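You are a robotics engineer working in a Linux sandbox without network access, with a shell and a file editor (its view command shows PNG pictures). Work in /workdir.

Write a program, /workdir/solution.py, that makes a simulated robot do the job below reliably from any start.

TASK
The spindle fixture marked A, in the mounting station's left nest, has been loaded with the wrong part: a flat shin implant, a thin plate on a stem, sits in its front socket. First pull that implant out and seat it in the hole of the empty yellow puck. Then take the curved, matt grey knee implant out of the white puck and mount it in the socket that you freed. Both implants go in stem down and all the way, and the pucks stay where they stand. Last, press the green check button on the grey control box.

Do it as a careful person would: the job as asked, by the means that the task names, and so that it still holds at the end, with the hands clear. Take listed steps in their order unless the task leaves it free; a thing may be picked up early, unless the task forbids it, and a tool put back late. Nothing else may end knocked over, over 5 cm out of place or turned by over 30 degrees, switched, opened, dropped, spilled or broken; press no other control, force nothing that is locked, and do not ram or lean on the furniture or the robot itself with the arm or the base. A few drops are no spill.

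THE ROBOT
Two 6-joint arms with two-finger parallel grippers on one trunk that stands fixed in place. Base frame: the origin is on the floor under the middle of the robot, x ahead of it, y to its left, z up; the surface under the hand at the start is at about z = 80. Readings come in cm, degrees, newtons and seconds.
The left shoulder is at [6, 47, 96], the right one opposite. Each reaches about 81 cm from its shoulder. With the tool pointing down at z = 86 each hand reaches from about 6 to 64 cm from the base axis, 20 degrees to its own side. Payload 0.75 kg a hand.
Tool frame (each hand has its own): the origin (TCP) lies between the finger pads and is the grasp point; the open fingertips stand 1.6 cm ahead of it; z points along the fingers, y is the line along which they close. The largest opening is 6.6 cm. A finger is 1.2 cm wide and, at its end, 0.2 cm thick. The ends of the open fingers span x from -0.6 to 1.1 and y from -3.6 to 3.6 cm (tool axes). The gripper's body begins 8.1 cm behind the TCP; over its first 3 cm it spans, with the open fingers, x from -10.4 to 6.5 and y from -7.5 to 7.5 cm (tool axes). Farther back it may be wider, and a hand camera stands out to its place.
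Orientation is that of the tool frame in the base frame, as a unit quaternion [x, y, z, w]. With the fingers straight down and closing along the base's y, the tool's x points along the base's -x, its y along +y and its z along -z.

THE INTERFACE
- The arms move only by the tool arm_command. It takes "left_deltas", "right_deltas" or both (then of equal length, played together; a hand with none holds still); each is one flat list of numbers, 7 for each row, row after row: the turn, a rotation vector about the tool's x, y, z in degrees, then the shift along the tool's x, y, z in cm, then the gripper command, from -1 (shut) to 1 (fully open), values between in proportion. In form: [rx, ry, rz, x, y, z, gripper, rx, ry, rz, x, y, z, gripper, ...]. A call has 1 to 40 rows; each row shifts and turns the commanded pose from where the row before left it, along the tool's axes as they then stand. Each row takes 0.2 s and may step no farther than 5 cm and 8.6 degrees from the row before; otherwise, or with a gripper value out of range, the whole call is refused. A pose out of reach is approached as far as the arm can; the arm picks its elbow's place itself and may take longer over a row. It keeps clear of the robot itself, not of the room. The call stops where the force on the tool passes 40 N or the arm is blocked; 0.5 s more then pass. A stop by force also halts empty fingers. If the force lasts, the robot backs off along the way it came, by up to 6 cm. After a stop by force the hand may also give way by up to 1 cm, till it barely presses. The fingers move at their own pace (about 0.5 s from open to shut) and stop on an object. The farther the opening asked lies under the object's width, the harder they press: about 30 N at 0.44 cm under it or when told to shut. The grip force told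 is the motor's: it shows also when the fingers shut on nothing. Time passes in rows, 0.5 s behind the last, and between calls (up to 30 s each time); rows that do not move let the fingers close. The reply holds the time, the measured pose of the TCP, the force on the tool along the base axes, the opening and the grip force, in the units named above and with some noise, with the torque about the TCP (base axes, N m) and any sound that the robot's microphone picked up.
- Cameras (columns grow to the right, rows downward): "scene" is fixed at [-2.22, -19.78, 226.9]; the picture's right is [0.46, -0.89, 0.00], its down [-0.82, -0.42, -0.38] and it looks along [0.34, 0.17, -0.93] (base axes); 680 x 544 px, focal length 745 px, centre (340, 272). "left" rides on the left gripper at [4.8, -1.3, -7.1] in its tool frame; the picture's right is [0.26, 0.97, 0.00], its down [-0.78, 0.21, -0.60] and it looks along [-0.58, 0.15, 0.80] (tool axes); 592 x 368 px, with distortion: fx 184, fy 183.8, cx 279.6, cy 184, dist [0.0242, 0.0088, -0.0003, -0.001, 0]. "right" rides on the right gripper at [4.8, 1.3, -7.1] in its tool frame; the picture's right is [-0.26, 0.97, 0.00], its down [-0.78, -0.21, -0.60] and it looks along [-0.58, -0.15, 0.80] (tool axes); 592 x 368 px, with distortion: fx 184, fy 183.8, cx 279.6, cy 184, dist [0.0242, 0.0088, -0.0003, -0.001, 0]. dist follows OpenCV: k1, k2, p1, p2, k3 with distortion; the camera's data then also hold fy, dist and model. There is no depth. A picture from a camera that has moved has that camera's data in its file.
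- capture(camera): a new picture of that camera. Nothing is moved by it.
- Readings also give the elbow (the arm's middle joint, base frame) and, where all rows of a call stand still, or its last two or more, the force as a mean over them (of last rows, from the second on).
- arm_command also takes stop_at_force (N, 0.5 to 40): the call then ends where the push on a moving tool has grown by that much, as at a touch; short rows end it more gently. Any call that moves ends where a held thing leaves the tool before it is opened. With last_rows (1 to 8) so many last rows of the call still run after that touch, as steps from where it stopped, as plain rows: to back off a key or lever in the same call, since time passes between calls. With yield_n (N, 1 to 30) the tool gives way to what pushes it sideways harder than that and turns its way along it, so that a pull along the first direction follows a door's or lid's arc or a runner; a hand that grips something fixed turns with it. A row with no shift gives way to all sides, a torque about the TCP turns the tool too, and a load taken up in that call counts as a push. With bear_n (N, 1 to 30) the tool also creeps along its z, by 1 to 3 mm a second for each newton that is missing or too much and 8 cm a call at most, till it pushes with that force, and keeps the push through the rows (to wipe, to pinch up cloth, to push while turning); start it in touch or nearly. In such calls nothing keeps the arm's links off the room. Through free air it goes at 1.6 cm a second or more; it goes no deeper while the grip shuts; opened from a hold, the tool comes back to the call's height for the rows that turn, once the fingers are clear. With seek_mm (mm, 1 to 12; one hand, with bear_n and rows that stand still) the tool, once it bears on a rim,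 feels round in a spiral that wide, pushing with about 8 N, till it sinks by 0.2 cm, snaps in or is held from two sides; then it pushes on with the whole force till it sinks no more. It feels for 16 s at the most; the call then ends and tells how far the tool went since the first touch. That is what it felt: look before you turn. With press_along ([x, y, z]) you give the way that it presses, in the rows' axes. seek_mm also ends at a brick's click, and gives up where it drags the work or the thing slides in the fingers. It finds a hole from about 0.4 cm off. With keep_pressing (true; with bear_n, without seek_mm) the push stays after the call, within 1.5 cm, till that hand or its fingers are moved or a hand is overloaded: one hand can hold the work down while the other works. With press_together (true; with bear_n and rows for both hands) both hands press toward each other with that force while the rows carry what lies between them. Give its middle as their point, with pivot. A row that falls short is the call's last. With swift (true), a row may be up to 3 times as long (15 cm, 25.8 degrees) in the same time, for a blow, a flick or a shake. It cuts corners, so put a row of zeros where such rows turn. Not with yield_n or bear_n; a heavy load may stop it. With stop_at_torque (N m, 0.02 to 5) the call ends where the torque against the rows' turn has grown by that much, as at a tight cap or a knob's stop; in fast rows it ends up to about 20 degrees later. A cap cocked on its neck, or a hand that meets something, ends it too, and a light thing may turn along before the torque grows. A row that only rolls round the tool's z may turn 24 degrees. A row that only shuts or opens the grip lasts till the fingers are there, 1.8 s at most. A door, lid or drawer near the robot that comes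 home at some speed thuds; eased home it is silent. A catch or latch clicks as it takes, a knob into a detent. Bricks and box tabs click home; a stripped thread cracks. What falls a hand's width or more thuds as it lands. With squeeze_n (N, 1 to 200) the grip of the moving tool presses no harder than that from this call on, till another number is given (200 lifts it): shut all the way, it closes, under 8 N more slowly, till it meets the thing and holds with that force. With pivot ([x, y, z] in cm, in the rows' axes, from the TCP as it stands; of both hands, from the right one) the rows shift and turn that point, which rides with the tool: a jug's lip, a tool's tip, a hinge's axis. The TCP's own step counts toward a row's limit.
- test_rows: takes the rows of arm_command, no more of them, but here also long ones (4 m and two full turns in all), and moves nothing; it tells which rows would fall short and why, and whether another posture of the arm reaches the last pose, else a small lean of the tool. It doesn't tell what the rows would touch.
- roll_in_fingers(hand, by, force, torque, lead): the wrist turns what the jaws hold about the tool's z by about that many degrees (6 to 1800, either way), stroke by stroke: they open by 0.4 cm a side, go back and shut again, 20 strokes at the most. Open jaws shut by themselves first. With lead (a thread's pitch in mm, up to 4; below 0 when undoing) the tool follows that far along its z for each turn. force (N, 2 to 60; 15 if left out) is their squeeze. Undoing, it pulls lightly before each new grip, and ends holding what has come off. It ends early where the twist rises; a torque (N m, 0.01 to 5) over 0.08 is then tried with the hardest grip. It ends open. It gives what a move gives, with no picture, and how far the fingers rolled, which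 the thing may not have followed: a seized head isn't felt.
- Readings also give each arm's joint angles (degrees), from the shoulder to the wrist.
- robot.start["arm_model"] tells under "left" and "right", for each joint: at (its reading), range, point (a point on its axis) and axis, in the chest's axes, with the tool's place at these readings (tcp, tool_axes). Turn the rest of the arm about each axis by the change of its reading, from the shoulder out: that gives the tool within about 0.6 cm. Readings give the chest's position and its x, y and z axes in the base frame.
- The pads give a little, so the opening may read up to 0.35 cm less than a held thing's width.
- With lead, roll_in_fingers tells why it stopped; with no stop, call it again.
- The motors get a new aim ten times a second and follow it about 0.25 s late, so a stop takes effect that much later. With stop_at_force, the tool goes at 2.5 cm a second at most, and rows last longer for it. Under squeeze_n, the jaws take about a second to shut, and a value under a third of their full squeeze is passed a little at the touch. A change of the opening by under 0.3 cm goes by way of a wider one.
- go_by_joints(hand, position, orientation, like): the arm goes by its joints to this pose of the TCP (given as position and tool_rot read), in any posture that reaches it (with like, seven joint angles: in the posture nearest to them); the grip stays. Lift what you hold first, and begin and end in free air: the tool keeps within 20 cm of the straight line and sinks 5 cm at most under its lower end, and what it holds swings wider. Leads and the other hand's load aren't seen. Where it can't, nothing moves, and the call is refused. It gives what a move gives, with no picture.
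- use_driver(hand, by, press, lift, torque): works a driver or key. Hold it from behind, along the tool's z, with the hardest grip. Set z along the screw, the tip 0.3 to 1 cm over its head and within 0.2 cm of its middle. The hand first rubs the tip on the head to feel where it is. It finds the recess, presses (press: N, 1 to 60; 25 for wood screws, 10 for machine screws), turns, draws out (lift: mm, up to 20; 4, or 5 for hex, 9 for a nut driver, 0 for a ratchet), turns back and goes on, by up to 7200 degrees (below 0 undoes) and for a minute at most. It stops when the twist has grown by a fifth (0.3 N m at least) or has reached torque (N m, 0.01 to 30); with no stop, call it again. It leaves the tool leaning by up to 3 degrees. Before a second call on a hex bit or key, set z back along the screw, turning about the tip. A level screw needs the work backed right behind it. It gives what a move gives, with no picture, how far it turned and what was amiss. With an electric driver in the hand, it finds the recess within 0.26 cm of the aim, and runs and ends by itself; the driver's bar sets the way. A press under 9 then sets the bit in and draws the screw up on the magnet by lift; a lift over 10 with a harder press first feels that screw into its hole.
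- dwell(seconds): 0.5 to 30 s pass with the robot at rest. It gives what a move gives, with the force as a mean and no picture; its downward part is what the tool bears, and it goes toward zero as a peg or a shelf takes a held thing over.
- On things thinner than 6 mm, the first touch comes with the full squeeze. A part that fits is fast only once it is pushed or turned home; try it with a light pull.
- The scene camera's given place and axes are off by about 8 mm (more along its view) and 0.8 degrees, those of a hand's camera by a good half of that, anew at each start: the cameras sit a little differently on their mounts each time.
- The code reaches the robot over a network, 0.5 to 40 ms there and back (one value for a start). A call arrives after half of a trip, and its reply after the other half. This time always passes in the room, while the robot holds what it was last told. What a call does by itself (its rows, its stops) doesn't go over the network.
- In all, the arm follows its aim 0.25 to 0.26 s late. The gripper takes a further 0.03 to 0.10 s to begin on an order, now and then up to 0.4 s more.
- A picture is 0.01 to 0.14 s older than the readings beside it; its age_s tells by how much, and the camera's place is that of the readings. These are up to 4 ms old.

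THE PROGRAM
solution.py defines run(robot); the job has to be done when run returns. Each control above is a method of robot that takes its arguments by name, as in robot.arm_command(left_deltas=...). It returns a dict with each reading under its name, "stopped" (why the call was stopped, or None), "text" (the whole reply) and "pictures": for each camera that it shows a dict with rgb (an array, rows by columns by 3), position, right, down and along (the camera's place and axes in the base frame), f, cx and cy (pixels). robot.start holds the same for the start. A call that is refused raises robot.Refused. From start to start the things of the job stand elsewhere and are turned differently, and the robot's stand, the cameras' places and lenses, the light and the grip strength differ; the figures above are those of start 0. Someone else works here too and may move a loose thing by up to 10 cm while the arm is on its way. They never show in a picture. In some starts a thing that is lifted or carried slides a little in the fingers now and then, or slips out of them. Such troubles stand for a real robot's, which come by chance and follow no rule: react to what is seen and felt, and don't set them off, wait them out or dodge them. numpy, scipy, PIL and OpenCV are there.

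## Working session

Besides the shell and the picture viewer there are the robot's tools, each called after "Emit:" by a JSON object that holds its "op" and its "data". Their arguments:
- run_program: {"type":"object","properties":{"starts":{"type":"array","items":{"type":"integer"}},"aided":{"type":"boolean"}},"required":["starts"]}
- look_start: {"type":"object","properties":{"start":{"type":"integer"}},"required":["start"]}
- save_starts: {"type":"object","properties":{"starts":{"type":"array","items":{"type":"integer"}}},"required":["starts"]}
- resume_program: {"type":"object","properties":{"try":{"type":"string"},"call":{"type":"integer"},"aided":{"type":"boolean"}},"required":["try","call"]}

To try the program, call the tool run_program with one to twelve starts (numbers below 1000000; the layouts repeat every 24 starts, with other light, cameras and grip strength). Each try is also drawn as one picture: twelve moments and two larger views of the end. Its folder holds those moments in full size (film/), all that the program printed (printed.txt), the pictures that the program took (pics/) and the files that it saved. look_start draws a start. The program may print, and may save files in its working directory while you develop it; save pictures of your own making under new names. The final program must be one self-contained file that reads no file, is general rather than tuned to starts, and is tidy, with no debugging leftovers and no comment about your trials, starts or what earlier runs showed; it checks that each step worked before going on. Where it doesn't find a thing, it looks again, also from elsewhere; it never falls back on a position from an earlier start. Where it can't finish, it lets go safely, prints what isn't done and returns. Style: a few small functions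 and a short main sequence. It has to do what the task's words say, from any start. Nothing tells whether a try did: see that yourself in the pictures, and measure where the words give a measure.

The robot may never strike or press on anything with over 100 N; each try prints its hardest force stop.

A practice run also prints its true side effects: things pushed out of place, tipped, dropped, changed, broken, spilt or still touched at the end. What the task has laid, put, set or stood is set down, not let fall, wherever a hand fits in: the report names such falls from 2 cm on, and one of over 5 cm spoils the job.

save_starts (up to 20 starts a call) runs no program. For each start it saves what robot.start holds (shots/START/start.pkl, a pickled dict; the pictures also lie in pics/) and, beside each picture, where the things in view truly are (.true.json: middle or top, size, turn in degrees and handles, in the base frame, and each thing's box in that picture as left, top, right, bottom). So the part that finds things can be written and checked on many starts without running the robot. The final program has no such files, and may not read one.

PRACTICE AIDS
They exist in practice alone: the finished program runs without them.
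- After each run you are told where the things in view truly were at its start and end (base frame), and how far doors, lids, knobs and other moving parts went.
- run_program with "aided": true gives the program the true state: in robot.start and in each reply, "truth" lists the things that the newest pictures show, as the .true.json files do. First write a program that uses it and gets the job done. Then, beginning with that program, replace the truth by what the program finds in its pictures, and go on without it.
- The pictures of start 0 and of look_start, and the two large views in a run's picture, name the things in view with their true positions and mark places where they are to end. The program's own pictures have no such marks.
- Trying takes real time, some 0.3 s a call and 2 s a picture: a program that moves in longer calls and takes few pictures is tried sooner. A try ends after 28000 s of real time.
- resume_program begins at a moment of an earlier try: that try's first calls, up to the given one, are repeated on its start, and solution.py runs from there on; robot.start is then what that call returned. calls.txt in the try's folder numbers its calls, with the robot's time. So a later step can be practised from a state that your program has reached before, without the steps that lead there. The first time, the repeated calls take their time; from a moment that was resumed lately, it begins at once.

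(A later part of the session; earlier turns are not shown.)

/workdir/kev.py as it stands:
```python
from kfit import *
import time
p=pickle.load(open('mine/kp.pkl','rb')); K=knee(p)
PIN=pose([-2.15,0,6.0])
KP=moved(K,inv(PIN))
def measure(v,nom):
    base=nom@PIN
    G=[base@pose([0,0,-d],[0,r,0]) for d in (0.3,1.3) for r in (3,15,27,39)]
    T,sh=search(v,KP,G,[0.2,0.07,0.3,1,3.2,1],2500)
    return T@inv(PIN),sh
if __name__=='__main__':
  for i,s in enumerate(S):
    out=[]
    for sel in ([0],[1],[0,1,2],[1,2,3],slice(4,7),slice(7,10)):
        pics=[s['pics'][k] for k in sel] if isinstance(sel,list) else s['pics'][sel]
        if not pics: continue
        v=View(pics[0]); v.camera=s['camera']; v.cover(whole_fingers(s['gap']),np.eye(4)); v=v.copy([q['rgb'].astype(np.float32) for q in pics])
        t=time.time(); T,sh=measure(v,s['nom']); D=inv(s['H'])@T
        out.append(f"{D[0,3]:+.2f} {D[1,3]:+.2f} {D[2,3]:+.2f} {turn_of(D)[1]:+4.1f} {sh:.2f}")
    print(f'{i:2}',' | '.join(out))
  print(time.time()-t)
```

```bash
cd /workdir && cat models.py arm.py dev.py
```

```text
def finger(gap, side, sections, **look):
    """One finger from its cross-sections: (z, x from, x to, y from, y to), y counted from the jaw's face."""
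    return Part([[x, side * (gap / 2 + y), z] for z, x0, x1, y0, y1 in sections for x in (x0, x1) for y in (y0, y1)], **look)


def fingertips(gap):
    tip, cut = (1.6, -0.12, 0.87, 0, 0.145), (-1.79, 1.81, 0.38, 2.29)
    return [part for side in (1, -1) for part in (finger(gap, side, [tip, (-3, -1.74, 1.76, 0.43, 2.24)], tone=-1),
                                                  finger(gap, side, [(-2.95, *cut), (-3.05, *cut)], weight=0))]


def whole_fingers(gap):
    return [finger(gap, side, sections) for side in (1, -1) for sections in (
        [(1.6, -0.12, 0.87, 0, 0.145), (-5.5, -2.6, 2.25, 0.6, 3.4)], [(-3.8, -2, 2, 0.4, 2.7), (-5, -2.4, 2.9, 0.5, 3.3), (-6.8, -2.4, 2.9, 0.5, 3.6)])]


def arch(rows):
    """Points of the knee implant from their angle over its front (degrees), y and radius."""
    angle, y, radius = np.transpose(rows)
    return np.c_[-0.02 - radius * np.cos(np.radians(angle)), y, 4.9 + radius * np.sin(np.radians(angle))]


def knee_body():
    profile = (-0.6, 2.54), (0.6, 2.67), (1.2, 2.82), (1.8, 2.86), (2.35, 2.86), (2.7, 2.81), (2.92, 2.66), (2.98, 2.46)
    half = arch([(a, y, r) for a in range(0, 181, 10) for y, r in profile if y > 1 or a < 130]
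                + [(-15, 0.8 * y, r - 0.2) for y, r in profile]
                + [(a, 1.9 + y, 2.51) for a, w in ((188, 0.88), (193, 0.68), (196, 0.35)) for y in (-w, w)])
    front = arch([(-31.3, 1.36, 2.7), (-29.1, 1.82, 2.7), (-25, 2.18, 2.69), (-20, 2.49, 2.65), (-10, 2.82, 2.58),
                  (0, 2.97, 2.54), (8, 2.8, 2.46), (-20, 1.8, 2.8), (-10, 2.3, 2.8), (-15, 2, 2.2)])
    return [Part(half, span=1.9), Part(half * [1, -1, 1], span=1.9), Part(np.vstack([front, front * [1, -1, 1]]))]


def plate():
    rim = disc(1, 0)[:, :2]
    rim = np.sign(rim) * np.abs(rim) ** 0.88 * [2.33, 3.44]
    return Part(np.vstack([np.c_[rim, np.full(48, z)] for z in (4.7, 5.23)]))


def stem(length):
    """A stem, and the line where its dark chamfer begins."""
    return [Part(np.vstack([disc(0.48, 0), disc(0.6, 0.2), disc(0.6, length)]), weight=2),
            Part(np.vstack([disc(0.6, 0.2), disc(0.3, 0.5)]), tone=1, weight=2)]


def moved(parts, T, **look):
    return [Part(apply(T, p.points), **{'tone': p.tone, 'weight': p.weight, 'span': p.span, **look}) for p in parts]


# Holders have their origin in the middle of the hole's mouth, implants at the stem's tip; z is up, x leads away.
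DEPTH = 2.6
SEATED = pose([0, 0, -DEPTH])
PUCK = [cylinder(4.6, -4.37, -2.7), Part(np.vstack([disc(4.58, -2.7), disc(4.45, -2.56)])),
        Part(np.vstack([disc(1.585, -2.56), disc(1.585, -0.07), disc(1.52, 0)]), weight=2)]
FIXTURE = [part for x, y in ((0, 0), (8.25, 4.76), (8.25, -4.76))
           for part in (cylinder(1.23, -2.53, -0.02, x, y, weight=2), cylinder(1.235, -7, -2.53, x, y))] + [
    cylinder(1.38, -3.39, 11.95, 5.52), cylinder(7.5, -12, -5.6, 5.52, weight=0), cylinder(4.8, 24, 27, 5.52, weight=0),
    Part(np.vstack([disc(1.6, 11.95, 5.52), disc(4, 12.67, 5.52), disc(4, 22.93, 5.52)]), tone=-1),
    label(-1.32, 0.45, -4.52, -3.31, tone=1, weight=4), label(1.19, 0.82, 19.14, 21.18, tone=1, weight=3)]
PANEL = [cylinder(1.31, -1.07, 0, weight=2), cylinder(1.31, -1.07, 0, 0, 5.5, weight=2), cylinder(2.05, 1.53, 2.72, 1, 17.8),
         cylinder(1.05, -1.07, 1.53, 1, 17.8, tone=-1), cylinder(2.94, -1.08, -1.07, 1, 17.8)]
MOUTH = [cylinder(1.0, -4, 0)]
KNEE = knee_body() + stem(5.5)
SHIN = [plate(), *stem(3.6),
        Part(np.vstack([disc(0.6, 3.3), disc(0.95, 4.7), [[0.6, 1.7, 4.7], [0.6, -1.7, 4.7]]]), weight=0)]


def heading(yaw, pitch, roll=0.0, position=(0, 0, 0)):
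    """Tool pose that points along yaw and down by pitch; with no roll, its camera hangs underneath."""
    T = pose(position)
    T[:3, :3] = Rotation.from_euler('ZYX', [yaw, pitch, roll], degrees=True).as_matrix() @ [[0, 0, 1], [0, 1, 0], [-1, 0, 0]]
    return T


def difference(A, B):
    """Shift and turn from pose A to pose B, along the base axes."""
    return np.r_[B[:3, 3] - A[:3, 3], turn_of(B @ inv(A))]


class Unfinished(Exception):
    """A step cannot be done."""


WRIST = np.array([0.0, 0.0, -20.0])


class Hand:
    """One arm and its gripper. Poses are those of the fingers where the hand's camera sees them."""

    def __init__(self, robot, side):
        self.robot, self.side, self.opening = robot, side, 1.0
        self.model, self.chest = robot.start['arm_model'][side], np.array(robot.start['chest position'])
        self.joints = [i for i, axis in enumerate(self.model['axis']) if any(axis)]
        self.limits = np.array(self.model['range'])[self.joints].T
        self.bend = self.mount = self.looked_from = np.eye(4)
        self.read(robot.start)
        self.aim = self.q.copy()
        # How far a joint's aim must lead it before friction lets it turn: backwards, forwards (degrees).
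        self.lead = np.array([[-0.1, -2.1, -0.4, -0.1, -0.2, -0.1], [0.1, 0.0, 0.4, 0.1, 0.1, 0.1]])

    def read(self, reply):
        self.reply, self.gap = reply, reply[self.side + '_finger_gap']
        self.tool = pose(reply[self.side + '_position'], Rotation.from_quat(reply[self.side + '_tool_rot']).as_rotvec(degrees=True))
        self.q = self.inverse(self.tool, np.array(reply[self.side + '_joint angles'])[self.joints])[0]

    @property
    def pose(self):
        return self.tool @ self.bend

    def forward(self, q):
        """Tool pose at these joint angles, and its Jacobian."""
        T, axes, points = pose(self.chest), [], []
        for angle, i in zip(q, self.joints):
            axis, point = np.array(self.model['axis'][i]), np.array(self.model['point'][i])
            axes.append(T[:3, :3] @ axis)
            points.append(apply(T, point))
            T = T @ pose(point, (angle - self.model['at'][i]) * unit(axis)) @ pose(-point)
        T = T @ pose(self.model['tcp'], Rotation.from_matrix(np.transpose(self.model['tool_axes'])).as_rotvec(degrees=True))
        return T, np.vstack([np.radians(np.cross(axes, T[:3, 3] - np.array(points))).T, np.transpose(axes)])

    def inverse(self, tool, q):
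        """Joint angles near q for this tool pose, and whether they reach it."""
        for _ in range(25):
            T, J = self.forward(q)
            error = difference(T, tool)
            if np.abs(error).max() < 0.003:
                break
            step = np.linalg.solve(J.T @ J + 1e-4 * np.eye(6), J.T @ error)
            q = np.clip(q + step / max(1, np.abs(step).max() / 15), *self.limits)
        return q, np.abs(error).max() < 0.1

    def plan(self, goal, step, start=None):
        """Joint angles along the straight way to the goal; None if a part of it is out of reach."""
        q = self.q if start is None else start
        begin = self.forward(q)[0]
        way = difference(begin, goal @ inv(self.bend))
        count = int(np.ceil(max(np.linalg.norm(way[:3]) / step, np.linalg.norm(way[3:]) / (2.2 * step), 1)))
        path = []
        for share in np.arange(1, count + 1) / count:
            T = pose(turn=share * way[3:]) @ begin
            T[:3, 3] = begin[:3, 3] + share * way[:3]
            q, reached = self.inverse(T, q)
            if not reached:
                return None
            path.append(q)
        return path

    def rows(self, aims):
        poses = [self.forward(q)[0] for q in [self.aim] + aims]
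        steps = [inv(a) @ b for a, b in zip(poses, poses[1:])]
        return {self.side + '_deltas': [float(v) for T in steps for v in (*turn_of(T), *T[:3, 3], self.opening)]}

    def can_reach(self, *goals):
        path = []
        for goal in goals:
            leg = self.plan(goal, 3.5, path[-1] if path else None)
            if leg is None:
                return False
            path += leg
        return 'fall short' not in self.robot.test_rows(**self.rows(path[::-1][::1 + len(path) // 41][::-1]))['text']

    def send(self, aims, **options):
        for first in range(0, len(aims), 40):
            self.read(self.robot.arm_command(**self.rows(aims[first:first + 40]), **options))
            self.aim = aims[first:first + 40][-1]
            if self.reply['stopped']:
                self.aim = self.q.copy()
                return False
        return True

    def follow(self, path, touching=False, **options):
        """Take each joint's slack up before it turns, so that the hand keeps to the path."""
        aims, q, before, lead = [], self.q, self.q, np.clip(self.aim - self.q, *self.lead)
        for following in path:
            turn = (following - q) * (np.abs(following - q) > [0.03, 0.08, 0.08, 0.1, 0.1, 0.1])
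            wanted = np.where(turn == 0, lead, np.where(turn > 0, self.lead[1], self.lead[0]))
            if np.abs(wanted - lead).max() > 0.5:
                aims += [q + wanted] * (2 if abs(wanted[1] - lead[1]) > 1 else 1)
            aims.append(following + wanted)
            q, lead = following, wanted
        done = self.send(aims + aims[-1:], **options)
        CTRL.append(dict(side=self.side,before=before,want=q,aim=self.aim,q=self.q,turn=turn,lead=self.lead.copy(),touching=touching,done=done,gap=self.gap,n=len(path)))
        if done and not touching:
            self.learn(np.sign(turn), np.abs(self.q - before) > 0.15)
        return done

    def learn(self, way, turned):
        """A joint at rest lies within its slack, and one that has just turned lies at the end of it."""
        trail = self.aim - self.q
        end = np.where(way > 0, self.lead[1], self.lead[0])
        self.lead += np.where((way != 0) & (turned | (way * (trail - end) > 0)), 0.5 * (trail - end), 0)

    def move(self, goal, step=2.0, **options):
        path = self.plan(goal, step)
        if path is None:
            raise Unfinished('a pose is out of reach')
        return self.follow(path, **options)

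    def grip(self, gap, **options):
        self.opening = gap / 3.3 - 1
        self.send([self.aim] * 4, **options)

    def look(self):
        """A picture from the hand. The station's straight edges in it tell how the hand is truly turned."""
        view = View(self.robot.capture(camera=self.side)['pictures'][self.side])
        view.camera = self.pose @ self.mount @ inv(self.tool) @ view.camera
        view.cover(whole_fingers(self.gap), self.pose)
        doubt = min(1 + np.linalg.norm(difference(self.looked_from, self.tool)) / 10, 4)
        self.straighten(view, view.levelling_turn(doubt))
        self.looked_from = self.tool
        return view

    def straighten(self, view, turn):
        """The hand and its picture lie turned by this much more, round the wrist, than was thought."""
        before = self.pose
        self.bend = self.bend @ pose(WRIST, turn @ before[:3, :3]) @ pose(-WRIST)
        view.camera = self.pose @ inv(before) @ view.camera
        return self.pose @ inv(before)

    def find_fingers(self):
        view = View(self.robot.capture(camera=self.side)['pictures'][self.side])
        T, share = search(view, fingertips(self.gap), [self.tool], [0.55, 0.55, 0.55, 0.1, 0.1, 0.1], 8000)
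        self.mount = pose(-(inv(self.tool) @ T)[:3, 3])
        return share

import pickle, sys
np.set_printoptions(suppress=True, linewidth=220, precision=2)
LOG=[]; CTRL=[]; OUT=open('dev.txt','w')
def say(*a): print(*a,file=OUT,flush=True)
class Spy:
    def __init__(s,robot): s.r=robot; s.start=robot.start; s.Refused=robot.Refused; s.n=0; s.last=robot.start
    def __getattr__(s,name):
        f=getattr(s.r,name)
        def g(**kw):
            r=f(**kw); s.n+=1
            if name=='capture': LOG.append(dict(n=s.n,cam=kw['camera'],pic=r['pictures'][kw['camera']],last={k:v for k,v in s.last.items() if k not in('pictures','text','truth')},truth=r.get('truth')))
            elif name!='test_rows':
                s.last=r
                extra=[l for l in r['text'].split('\n') if not l.startswith(('t:','left_','right_','chest','right joints','left joints','truth','stops so far'))]
                if extra or r['stopped']: say('   !!',s.n,name,extra)
            return r
        return g
def dump(): pickle.dump(LOG,open('log.pkl','wb')); pickle.dump(CTRL,open('ctrl.pkl','wb'))
def state(h,tag='',goal=None):
    r=h.reply
    say(tag,'#',h.robot.n,'t',r['t'],h.pose[:3,3].round(1),'' if goal is None else difference(goal,h.pose),'F',np.round(r[h.side+'_force']).astype(int),'gap',h.gap,'q',h.q.round().astype(int))

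_look=Hand.look
def _spylook(self):
    v=_look(self); LOG[-1].update(camera=v.camera.copy(),hand=self.pose.copy(),gap=self.gap,fits=[]); return v
Hand.look=_spylook
def note(view,parts,T,share,name=''):
    say('  fit',len(LOG)-1,name,T[:3,3],turn_of(T).round(1),round(share,2))
    LOG[-1].setdefault('fits',[]).append(([(p.points,p.tone,p.weight,p.span) for p in parts],T.copy(),share,np.packbits(view.free)))
def redo(view,hand,change):
    l=LOG[-1]; l.update(camera=view.camera.copy(),hand=hand.pose.copy()); l['fits']=[(f[0],change@f[1],f[2],f[3]) for f in l['fits']]
```

```bash
cd /workdir && cat task.py
```

```text
YELLOW, GREEN = [[1, 0, -1], [0, 1, -1]], [[-1, 1, 0], [0, 1, -1]]
NEAR, FAR = [0.35, 0.35, 0.35, 0.6, 0.6, 0.6], [1.3, 1.3, 1.3, 1.2, 1.2, 1.2]
PARK = heading(10, 45, 0, [28, -58, 112])


class Lost(Unfinished):
    """A thing is not where it was last seen."""


def grid(x0, x1, y0, y1, z, step):
    x, y = np.meshgrid(np.arange(x0, x1, step), np.arange(y0, y1, step))
    return np.dstack([x, y, np.full(x.shape, z)])


def scene_view(robot):
    view = View(robot.capture(camera='scene')['pictures']['scene'])
    eye = view.camera[:3, 3]
    view.camera = pose(eye, view.levelling_turn(1.0)) @ pose(-eye) @ view.camera
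    return view


class Implant:
    def __init__(self, name, parts, grasp, width, gap):
        self.name, self.parts, self.grasp, self.width, self.gap = name, parts, grasp, width, gap
        self.pinch = grasp @ pose([0.4, 0, 1.2] if name=='shin' else [0,0,-0.4])
        self.pinched_parts = moved(parts, inv(self.pinch))
        self.held = None

    def show(self, turn, backdrop, distance):
        """Hand pose that puts the stem's tip, turned so, in front of a backdrop as its camera sees it."""
        eye = apply(inv(self.held), self.eye)
        return pose(backdrop) @ turn @ pose(distance * unit(eye)) @ inv(self.held)

    def measure(self, hand, view, tint):
        guess = hand.pose @ inv(self.grasp) @ self.pinch
        if tint:
            shade = view.copy()
            shade.rgb = np.dstack([200 * np.min(view.rgb @ np.transpose(tint), 2) / (view.rgb.mean(2) + 30)] * 3).astype(np.float32)
            T, s0 = search(shade, moved([stem(2, tone=-1)], inv(self.pinch)), [guess], [0.7, 0.003, 0.7, 0.03, 0.03, 0.03], 4000)
            T, share = refine(view, self.pinched_parts, T, [0.2, 0.2, 0.2, 0.5, 3, 0.5], (3, 3, 2, 2))
        else:
            s0=0
            T, share = search(view, self.pinched_parts, [guess], [0.6, 0.1, 0.6, 1.5, 5, 1.5], 12000)
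        say('MEASURE',difference(guess,T)@np.kron(np.eye(2),hand.pose[:3,:3]),round(s0,2),round(share,2))
        note(view,self.parts,T @ inv(self.pinch),share,self.name)
        return T @ inv(self.pinch)

    def sight(self, hand, view):
        """Its pose in this picture; it may have slid between the fingers."""
        if hand.gap < self.width / 2:
            raise Unfinished(f'the {self.name} slipped out of the fingers')
        T, share = refine(view, self.pinched_parts, hand.pose @ self.held @ self.pinch, [0.1, 0.1, 0.1, 1.5, 1.5, 1.5])
        T = T @ inv(self.pinch)
        say('    slip',difference(hand.pose @ self.held,T),round(share,2))
        note(view,self.parts,T,share,self.name)
        return T


class Holder:
    def __init__(self, name, parts, area, tint=None, load=None):
        self.name, self.shape, self.area, self.tint, self.load = name, parts, area, tint, load
        self.pose = None

    @property
    def parts(self):
        return self.shape + (moved(self.load.parts, SEATED) if self.load else [])

    def spot(self, view):
        if self.tint:
            drop, radius = (2.1, 4.6) if self.shape is PUCK else (0, 1.3)
            self.pose = pose([0, 0, drop]) @ coloured_spot(view, self.tint, grid(*self.area, 0.25) - [0, 0, drop], radius)[0]
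        else:
            self.pose, share = search(view, self.parts, [pose(p) for p in grid(*self.area, 12).reshape(-1, 3)], [3, 3, 0.3, 0.1, 0.1, 0.3], 3000)
        say('spot',self.name,self.pose[:3,3])

    def track(self, hand, spreads=(NEAR, FAR), hidden=None):
        """Look from the hand, and place it by that picture."""
        view = hand.look()
        clear = view.copy().cover(hidden.parts, hand.pose @ hidden.held) if hidden else view
        for spread in spreads:
            T, share = search(clear, self.parts, [self.pose], spread, 3000 if spread is NEAR else 12000)
            note(clear,self.parts,T,share,self.name)
            if share > 0.6:
                break
        if share < 0.55:
            raise Lost(f'the {self.name} is not to be seen')
        turn = np.degrees(np.cross(T[:3, 2], UP)) if self.shape is PUCK else -turn_of(T)
        self.pose = hand.straighten(view, turn) @ T
        redo(view, hand, self.pose @ inv(T))
        return view


def take(hand, implant, holder, vantage):
    hand.move(holder.pose @ vantage, 3)
    holder.track(hand, [FAR[:5] + [3 if holder.shape is PUCK else 1.2]])
    hand.grip(implant.gap)
    for back, within in ((6, 1.0), (3.2, 0.25), (1.5, 0.25), (0, 0.25)):
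        for _ in range(4):
            hand.move(holder.pose @ SEATED @ implant.grasp @ pose([0, 0, -back]), 1.5)
            holder.track(hand)
            goal = holder.pose @ SEATED @ implant.grasp @ pose([0, 0, -back])
            state(hand,f'approach {back}',goal)
            if np.linalg.norm(difference(hand.pose, goal)[:3]) < within:
                break
    hand.grip(0)
    view = holder.track(hand)
    state(hand,'gripped',holder.pose @ SEATED @ implant.grasp)
    implant.held = inv(hand.pose) @ holder.pose @ SEATED
    say('held at grasp',difference(inv(implant.grasp),implant.held))
    implant.held = inv(implant.grasp)
    implant.sight(hand, view.copy().cover(MOUTH, holder.pose))
    holder.load = None
    start = hand.pose
    for up in (1.5, 3.5, 5):
        hand.move(pose([0, 0, up]) @ start, 0.6, touching=up > 4)
        view = hand.look()
        tip = implant.sight(hand, view.copy().cover(MOUTH, holder.pose))
        state(hand,'lift',pose([0, 0, up]) @ start)
    implant.eye = apply(inv(hand.pose), view.camera[:3, 3])


def observe(hand, implant, holder, spread=NEAR):
    view = holder.track(hand, (NEAR, FAR) if spread is NEAR else (FAR,), implant)
    return implant.sight(hand, view.cover(MOUTH, holder.pose))


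def gauge(hand, implant, holder, yaw):
    if holder.tint:
        for spread in (FAR, NEAR):
            hand.move(implant.show(pose(turn=[0, 0, yaw]) @ pose(turn=[0, 32, 0]), apply(holder.pose, [0, 0, -2.6]), 11))
            view = holder.track(hand, (FAR,), implant)
    else:
        hand.move(implant.show(pose(turn=[0, -12, 0]), apply(holder.pose, [1.5, 0, 15.5]), 9))
        view = hand.look()
    if hand.gap < implant.width / 2:
        raise Unfinished(f'the {implant.name} slipped out of the fingers')
    implant.held = inv(hand.pose) @ implant.measure(hand, view, holder.tint)


def put(hand, implant, holder, yaw, lead_in, depth, lean=0):
    def go(place, spread=NEAR):
        nonlocal tip
        hand.move(holder.pose @ pose(turn=[0, 0, yaw]) @ pose(place, [0, lean, 0]) @ inv(tip) @ hand.pose, 1 if place[2] > 1 else 0.5, touching=place[2] < 0)
        tip = observe(hand, implant, holder, spread)
        off = inv(holder.pose @ pose(turn=[0, 0, yaw]) @ pose(place)) @ tip
        state(hand,f'put {np.round(place,2)} off {off[:3,3]} {turn_of(off).round(1)}')
        return off[:3, 3]
    def peck(x):
        go([x, 0, 1.3])
        for _ in range(3):
            if np.linalg.norm(go([x, 0, 0.5])[:2]) < 0.13:
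                break
        return go([x, 0, -0.7])[2] < 0.4
    for round_ in range(4):
        gauge(hand, implant, holder, yaw)
        tip = hand.pose @ implant.held
        go(lead_in[0], FAR)
        for place in lead_in[1:]:
            go(place)
        if any(peck(x) for x in (0, -0.1, 0.1)):
            break
        go([0, 0, 2]); go(lead_in[0])
    else:
        raise Unfinished(f'the {implant.name} does not go into the {holder.name}')
    go([0, 0, -depth])
    hand.grip(min(implant.gap + 1.4, 6.6))
    hand.move(pose(-6 * unit(hand.pose[:3, 2] * [1, 1, 0])) @ hand.pose, 1)
    for k in range(1,2):
        if k: hand.move(holder.pose @ heading(yaw, 35, -60 * (implant.gap < 5)) @ pose([0, 0, -12]), 2)
        implant.held = inv(hand.pose) @ holder.pose @ pose([0, 0, -DEPTH], [0, 0, yaw])
        view = holder.track(hand, (FAR,), implant)
        T, share = search(view.cover(MOUTH, holder.pose), implant.parts, [holder.pose @ pose([0, 0, 0.6-DEPTH], [0, 0, yaw])], [0.04, 0.04, 0.6, 0.5, 0.5, 6])
        note(view,implant.parts,T,share,implant.name); say('SEATED?',difference(holder.pose,T))
    holder.load = implant


def press(hand, panel):
    hand.grip(0)
    def over(height):
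        return panel.pose @ pose([0, 0, height]) @ heading(0, 60) @ pose([-0.4, 0, -1.6])
    hand.move(over(8) @ pose([0, 0, -3]), 3)
    panel.track(hand, (FAR,))
    for height in (4, 2, 0.8, -1.5, 3, 8):
        hand.move(over(height), 0.5 if height < 2 else 1.5, touching=height < 0)
        if height > 0: panel.track(hand)
        state(hand,f'press {height}',over(height))


def run(robot):
    robot = Spy(robot)
    try:
        right, left = Hand(robot, 'right'), Hand(robot, 'left')
        shin = Implant('shin', SHIN, pose([-0.2, 0, 4.965]) @ heading(0, 0, -90) @ pose([-1.7, 0, -1.6]), 0.5, 2.6)
        knee = Implant('knee', KNEE, pose([0, 0, 4.97]) @ heading(0, 20) @ pose([0.2, 0, -2.0]), 6.0, 6.6)
        fixture = Holder('fixture', FIXTURE, (60, 80, -40, 5, 105.6), load=shin)
        yellow = Holder('yellow', PUCK, (24, 70, -65, 10, 84.6), YELLOW)
        white = Holder('white', PUCK, (36, 62, -40, 15, 84.6), load=knee)
        panel = Holder('panel', PANEL, (40, 80, 0, 70, 87.4), GREEN)
        view = scene_view(robot)
        for holder in (fixture, yellow, white, panel):
            holder.spot(view)
        say('fingers',right.find_fingers(),right.mount[:3,3]); right.look()
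        right.move(fixture.pose @ heading(0, 30, 0, [-18, -3, 8]), 3)
        take(right, shin, fixture, heading(0, 0, -90, [-11, -1.5, 4]))
        right.move(pose([-10, 0, 1]) @ right.pose)
        for attempt in range(3):
          try:
            for yaw in sorted(range(-70, 20, 10), key=lambda yaw: abs(yaw + 32)):
                goal = yellow.pose @ pose([0, 0, -DEPTH], [0, 0, yaw]) @ pose(turn=[0, 3.5, 0]) @ inv(shin.held)
                body = apply(goal, [[x, 0, z] for x in (-10.4, -5, 0, 6.5) for z in (-8, -13, -19)])
                clear = np.linalg.norm(body - white.pose[:3, 3], axis=1).min()
                ok = clear > 7.5 and right.can_reach(pose([0, 0, 13]) @ goal, goal, goal @ pose([0, 0, -6]))
                say('yaw',yaw,clear,ok)
                if ok:
                    break
            put(right, shin, yellow, yaw, [[0, 0, 5], [0, 0, 2.5]], 1.8, 3.5)
            break
          except Lost as e:
            say('LOST',e); right.move(pose([0,0,12])@right.pose); right.move(heading(0,10,-90,[35,-60,110])); view=scene_view(robot); yellow.spot(view); white.spot(view)
        right.move(pose([0, 0, 10]) @ right.pose)
        right.grip(6.6)
        for attempt in range(3):
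          try:
            take(right, knee, white, heading(0, 45, 0, [-6, 0, 13]))
            break
          except Lost as e:
            say('LOST',e); right.move(pose([0,0,8])@right.pose); right.move(PARK); white.spot(scene_view(robot))
        right.move(pose([0, 0, 12]) @ right.pose)
        right.move(fixture.pose @ pose([-15, 0, 8]) @ inv(knee.held))
        put(right, knee, fixture, 0, [[-8, 0, 2.5], [-3, 0, 2.2], [-0.5, 0, 2]], 2.8)
        right.move(PARK, 3)
        say('left fingers',left.find_fingers(),left.mount[:3,3]); left.look()
        press(left, panel)
    except Unfinished as e:
        print('UNFINISHED',e); say('UNFINISHED',e)
        try:
            right.look(); robot.dwell(seconds=1); right.look(); robot.capture(camera='scene')
        except Exception as e: say(e)
    finally:
        dump()
```

```bash
cd /workdir && cat kev2.py; echo ------; cat sseq.py; echo ------; cat dbg.py; echo -----; cat rep.py; ls runs | tail -5; ls runs/* | tail -30; du -sh runs
```

```text
from kev import *
import kev
def build(tone,h=0.2,r=0.48,st=None):
    K=moved(knee(p)[:3],np.eye(4),tone=tone)+[Part(np.vstack([disc(r,0),disc(0.6,h),disc(0.6,5.6)]),weight=2,tone=tone if st is None else st),Part(np.vstack([disc(0.6,h),disc(0.3,0.5)]),tone=1,weight=2)]
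    kev.KP=moved(K,inv(PIN)); return K
if __name__=='__main__':
 for tone,st in ((0,0),(-1,0)):
  K=build(tone,st=st); print(tone,st)
  for i,s in enumerate(S):
    out=[]
    for sel in ([0],[1],[0,1,2],[1,2,3],slice(4,7),slice(7,10)):
        pics=[s['pics'][k] for k in sel] if isinstance(sel,list) else s['pics'][sel]
        if not pics: continue
        v=View(pics[0]); v.camera=s['camera']; v.cover(whole_fingers(s['gap']),np.eye(4)); v=v.copy([q['rgb'].astype(np.float32) for q in pics])
        T,sh=measure(v,s['nom']); D=inv(s['H'])@T
        out.append(f"{D[0,3]:+.2f} {D[1,3]:+.2f} {turn_of(D)[1]:+4.1f} {sh*100:.0f}")
    print(f'{i:2}','|'.join(out))
------
from seq import *
SEQS=[('021_start12',12,19),('021_start13',16,26),('021_start13',31,52),('021_start14',12,47),('021_start15',12,25),('021_start16',12,19),('021_start17',12,73),('021_start18',12,22),('021_start19',12,19),('019_start7',12,19),('019_start10',15,22),('020_start8',12,20)]
if __name__=='__main__':
    out=[]
    Rz=lambda a:pose(turn=[0,0,a])
    nom=inv(pose([-0.2,0,4.965])@pose(turn=[0,90,0])@pose(turn=[0,0,-90])@pose([-1.7,0,-1.6]))
    for run,a,b in SEQS:
        ps=[p for p in held_pics(run,True) if a<=p['i']<=b]
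        for p in ps:
            if p['t'] is not None and p['t']['tilt']>20: p['off']=None
        H,rms=true_held(ps,True); D=inv(nom)@H
        print(run,a,b,len(ps),'rms',round(rms,2),'tip shift',D[:3,3],'turn',turn_of(D).round(1),'gap',ps[-1]['gap'],'est',(inv(H)@ps[2]['est'])[:3,3])
        ps=ps[:5]+ps[5::max(1,len(ps)//6)]
        out.append(dict(run=run,H=H,nom=nom,gap=ps[0]['gap'],pics=[p['view'].data for p in ps],camera=ps[0]['view'].camera,idx=[p['i'] for p in ps]))
    pickle.dump(out,open('mine/sseq.pkl','wb'))
    ims=[]
    for i,j in ((3,0),(3,2),(6,0),(6,3),(2,2),(4,3)):
        s=out[i]; v=View(s['pics'][j]); v.camera=s['camera']; v.cover(whole_fingers(s['gap']),np.eye(4))
        im=overlay(v,[(SHIN,s['H'])],3.2,None,flip=False,gamma=1); c=v.project(apply(s['H'],[0,0,2.8]))*3.2
        ims.append(np.rot90(cv2.getRectSubPix(im,(520,560),(float(round(c[0])),float(round(c[1])))),1).copy())
    save(grid(ims,3),'a.png')
------
from util import *
from vis import *
np.set_printoptions(suppress=True, linewidth=220, precision=2)
def tool_of(l,side='right'):
    T=np.eye(4); T[:3,:3]=Rotation.from_quat(l[side+'_tool_rot']).as_matrix(); T[:3,3]=l[side+'_position']; return T
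def overlay(view,items,k=3,box=None,flip=True,gamma=0.8):
    im=cv2.resize((255*(view.rgb/255)**gamma).astype(np.uint8),None,fx=k,fy=k,interpolation=cv2.INTER_CUBIC)
    allp=[]
    for parts,T in items:
        edge,uv,normal,off,tr=matches(view,parts,T,2)
        for p,o,t in zip(uv,off,tr):
            q=((p+0.5)*k-0.5); allp.append(q)
            cv2.circle(im,(int(round(q[0])),int(round(q[1]))),1,(0,255,0) if t*np.exp(-.5*(o/.7)**2)>.5 else (255,0,0),-1)
    if box is not None:
        allp=np.array(allp); c=(allp.min(0)+allp.max(0))/2 if len(allp) else np.array(im.shape[1::-1])/2
        im=cv2.getRectSubPix(im,box,(float(round(c[0])),float(round(c[1]))))
    return im[::-1,::-1] if flip else im
exec(open('/workdir/models.py').read())
def levelled(l,side='right',pivot=0.0,off=(0,0,0)):
    v=View(l['pic']); tool=tool_of(l['last'],side); v.cover(whole_fingers(l['last'][side+'_finger_gap']),tool@pose(off),6)
    turn=v.levelling_turn(5); c=apply(tool,[0,0,-pivot])
    B=pose(c,turn)@pose(-c); v.camera=B@v.camera; v.tool=B@tool; v.turn=turn
    return v
def relog(l):
    v=View(l['pic']); v.camera=l['camera']; v.cover(whole_fingers(l['gap']),l['hand']); return v
def upright_im(l,im):
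    d=l['camera'][:3,:3].T@[0,0,-1.]; k=int(round(np.degrees(np.arctan2(d[0],d[1]))/90))
    return np.ascontiguousarray(np.rot90(im,-k))
def sheet(run,idx,k=2.5,box=(500,500),n=4,name='a.png',centre=None,plain=False):
    L=pickle.load(open(f'/workdir/runs/{run}/log.pkl','rb')); ims=[]
    for i in idx:
        l=L[i]; v=View(l['pic']); v.camera=l.get('camera',v.camera); fits=[] if plain else l.get('fits',[])
        im=overlay(v,[],k,None,flip=False)
        for parts,T,sh,free in fits:
            v.free=np.unpackbits(free).reshape(v.free.shape)
            edge,uv,normal,off,tr=matches(v,[Part(*p) for p in parts],T,2)
            for p,o,t in zip(uv,off,tr):
                q=((p+0.5)*k-0.5); cv2.circle(im,(int(round(q[0])),int(round(q[1]))),1,(0,255,0) if t*np.exp(-.5*(o/.7)**2)>.5 else (255,0,0),-1)
        if box:
            c=v.project(apply(l['hand'],centre or [0,0,3]))*k
            im=cv2.getRectSubPix(im,box,(float(round(c[0])),float(round(c[1]))))
        if 'camera' in l: im=upright_im(l,im)
        cv2.putText(im,f'{i} '+' '.join(f'{f[2]:.2f}' for f in fits),(5,20),0,0.6,(255,255,0),2); ims.append(im)
    H,W=(max(i.shape[k] for i in ims) for k in (0,1))
    save(grid([np.pad(i,((0,H-i.shape[0]),(0,W-i.shape[1]),(0,0))) for i in ims],n),name)
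-----
import sys,pickle,re,glob,numpy as np
from an2 import *
for d in sorted(glob.glob(f'runs/{sys.argv[1]}_start*'),key=lambda p:int(p.split('start')[1])):
    try: txt=open(d+'/dev.txt').read(); L=pickle.load(open(d+'/log.pkl','rb'))
    except Exception as e: print(d,e); continue
    pecks=[len(re.findall(r'^put \[[^\]]*-0\.7 *\].*gap '+g,txt,re.M)) for g in ('0','[56]')]
    print(d[5:],'pecks',pecks,[l[:110] for l in txt.split('\n') if re.search('!!|UNF|LOST|ADOPT',l) and 'click' not in l],[re.sub(' +',' ',l[8:]) for l in txt.split('\n') if 'SEATED' in l])
    for k,v in rel(d[5:]).items():
        v=np.array(v)
        if len(v)>2: print('     ',k,'bias',v[:,2:6].mean(0),'sd',v[:,2:6].std(0),'max tilt',v[:,7].max(),'shares',v[:,8:].min(0))
021_start17
021_start18
021_start19
022_start12
022_start18
ctrl.pkl
dev.txt
film
film.png
log.pkl
pics
printed.txt
solution.py

runs/022_start12:
calls.txt
ctrl.pkl
dev.txt
film
film.png
log.pkl
pics
printed.txt
solution.py

runs/022_start18:
calls.txt
ctrl.pkl
dev.txt
film
film.png
log.pkl
pics
printed.txt
solution.py
2.3G	runs
```

```bash
cd /workdir && cat kev.py; echo ------; cat an2.py; echo -----; cat an7.py; echo ----; cat util.py; df -h /workdir | tail -1
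```

```text
from kfit import *
import time
p=pickle.load(open('mine/kp.pkl','rb')); K=knee(p)
PIN=pose([-2.15,0,6.0])
KP=moved(K,inv(PIN))
def measure(v,nom):
    base=nom@PIN
    G=[base@pose([0,0,-d],[0,r,0]) for d in (0.3,1.3) for r in (3,15,27,39)]
    T,sh=search(v,KP,G,[0.2,0.07,0.3,1,3.2,1],2500)
    return T@inv(PIN),sh
if __name__=='__main__':
  for i,s in enumerate(S):
    out=[]
    for sel in ([0],[1],[0,1,2],[1,2,3],slice(4,7),slice(7,10)):
        pics=[s['pics'][k] for k in sel] if isinstance(sel,list) else s['pics'][sel]
        if not pics: continue
        v=View(pics[0]); v.camera=s['camera']; v.cover(whole_fingers(s['gap']),np.eye(4)); v=v.copy([q['rgb'].astype(np.float32) for q in pics])
        t=time.time(); T,sh=measure(v,s['nom']); D=inv(s['H'])@T
        out.append(f"{D[0,3]:+.2f} {D[1,3]:+.2f} {D[2,3]:+.2f} {turn_of(D)[1]:+4.1f} {sh:.2f}")
    print(f'{i:2}',' | '.join(out))
  print(time.time()-t)
------
from dbg import *
import sys
def rel(run):
    L=pickle.load(open(f'runs/{run}/log.pkl','rb')); out={}
    for i,l in enumerate(L):
        f=l.get('fits',[])
        if len(f)<2 or not l['truth']: continue
        H,I=f[-2],f[-1]
        if len(I[0])!=3 or l['gap']>6.3 or 1<l['gap']<5.5: continue
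        name='flat shin implant' if l['gap']<1 else 'matt knee implant'
        th={t['name']:t for t in l['truth']}
        hn='fixture A socket 1' if H[1][2,3]>95 else 'yellow puck socket' if l['gap']<1 else None
        if hn=='fixture A socket 1' and hn not in th: continue
        if name not in th or (hn and hn not in th): continue
        hp=np.array(th[hn]['top'])+[0,0,2.6] if hn else None
        if hp is None: continue
        mid=apply(I[1],[-0.15,0,2.6] if l['gap']<1 else [0,0,3.9])
        est=mid-H[1][:3,3]; tr=np.array(th[name]['centre'])-hp
        yaw=turn_of(I[1])[2]; R=pose(turn=[0,0,yaw])[:3,:3]
        out.setdefault((name[5:9],hn[:7]),[]).append(np.r_[i,tr[2]-(2.6 if l['gap']<1 else 3.9),(est-tr)@R,yaw-th[name]['yaw']-90,np.degrees(np.arccos(I[1][2,2])),th[name]['tilt'],H[2],I[2]])
    return out
if __name__=='__main__':
  for run in sys.argv[1:]:
    for k,v in rel(run).items():
        v=np.array(v); print(run,k,len(v),'mean',v[:,2:].mean(0),'sd',v[:,2:6].std(0))
-----
from dbg import *
import sys,re,glob
def contacts(run):
    L=pickle.load(open(f'runs/{run}/log.pkl','rb')); txt=open(f'runs/{run}/dev.txt').read().split('\n'); out=[]
    for k,ln in enumerate(txt):
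        if re.match(r'put \[[^\]]*-0\.7 *\]',ln):
            i=int(txt[k-1].split()[1]); out.append((i,ln))
    return L,out
if __name__=='__main__':
  for d in sorted(glob.glob(f'runs/{sys.argv[1]}_start*'),key=lambda p:int(p.split('start')[1])):
    run=d[5:]; L,cs=contacts(run); print(run)
    for i,ln in cs:
        l=L[i]; H,I=l['fits'][-2][1],l['fits'][-1][1]; shin=l['gap']<1
        if shin!=(sys.argv[2]=='shin'): continue
        th={t['name']:t for t in l['truth']}; t=th.get('flat shin implant' if shin else 'matt knee implant'); h=th.get('yellow puck socket' if shin else 'fixture A socket 1')
        if not t or not h: print(i,'no truth'); continue
        yaw=np.degrees(np.arctan2(l['hand'][1,2],l['hand'][0,2])); R=pose(turn=[0,0,yaw])[:3,:3]
        tip=(I[:3,3]-H[:3,3])@R; eye=(l['camera'][:3,3]-H[:3,3])@R
        tr=(np.array(t['centre'])-np.array(h['top'])-[0,0,2.6])@R-([-0.15,0,2.6] if shin else [0,0,3.9])
        cor=eye+(tip-eye)*eye[2]/(eye[2]-tip[2])
        F=re.search(r'F (\[.*?\])',ln).group(1)
        print(i,'est',tip,'on plane',cor[:2],'true mid',tr,'tilt',t['tilt'],'eye',eye.round(1),F,np.round([f[2] for f in l['fits'][-2:]],2))
----
import pickle, json, numpy as np, cv2
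from PIL import Image
def load(s): return pickle.load(open(f'/workdir/shots/{s}/start.pkl','rb'))
def truth(s):
    th={}
    for c in ['scene','right','left']:
        for t in json.load(open(f'/workdir/shots/{s}/pics/000_{c}.true.json'))['things']:
            th[t['name']]=t
    return th
def proj(p,P):
    d=np.asarray(P,float)-p['position']
    x,y,z=d@p['right'],d@p['down'],d@p['along']
    return np.stack([p['cx']+p['f']*x/z,p['cy']+p['f']*y/z],-1)
def crop(img,c,r,k):
    M=np.array([[k,0,k*(r-c[0])],[0,k,k*(r-c[1])]],float)
    return cv2.warpAffine(img,M,(int(2*r*k),int(2*r*k)),flags=cv2.INTER_CUBIC)
def grid(ims,n):
    while len(ims)%n: ims=ims+[np.zeros_like(ims[0])]
    return np.vstack([np.hstack(ims[i:i+n]) for i in range(0,len(ims),n)])
def save(im,name): Image.fromarray(np.ascontiguousarray(im).astype(np.uint8)).save('/workdir/mine/'+name)
def projd(p,P):
    d=np.asarray(P,float)-p['position']
    x,y,z=d@p['right'],d@p['down'],d@p['along']
    x=x/z;y=y/z
    if 'dist' in p:
        k1,k2,p1,p2,k3=p['dist']; r2=x*x+y*y; g=1+k1*r2+k2*r2*r2+k3*r2**3
        x,y=x*g+2*p1*x*y+p2*(r2+2*x*x), y*g+p1*(r2+2*y*y)+2*p2*x*y
    return np.stack([p['cx']+p['f']*x,p['cy']+p.get('fy',p['f'])*y],-1)
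def upright(p,C,w=6,h=6,k=50,ticks=True):
    """vertical plane through C facing the camera"""
    C=np.array(C,float); d=C-p['position']; d[2]=0; d/=np.linalg.norm(d)
    r=np.cross(d,[0,0,1])
    u,v=np.meshgrid(np.arange(-w*k,w*k)/k,-np.arange(-h*k,h*k)/k)
    P=C+u[...,None]*r+v[...,None]*np.array([0,0,1.])
    m=projd(p,P).astype(np.float32)
    im=cv2.remap(p['rgb'],m[...,0],m[...,1],cv2.INTER_CUBIC)
    if ticks:
        for i in range(-int(w),int(w)+1):
            for j in range(-int(h),int(h)+1):
                cv2.circle(im,(int((w+i)*k),int((h+j)*k)),2 if (i or j) else 4,(255,0,0),-1)
    return im
/dev/vda        252G  4.7G   77G   6% /
```

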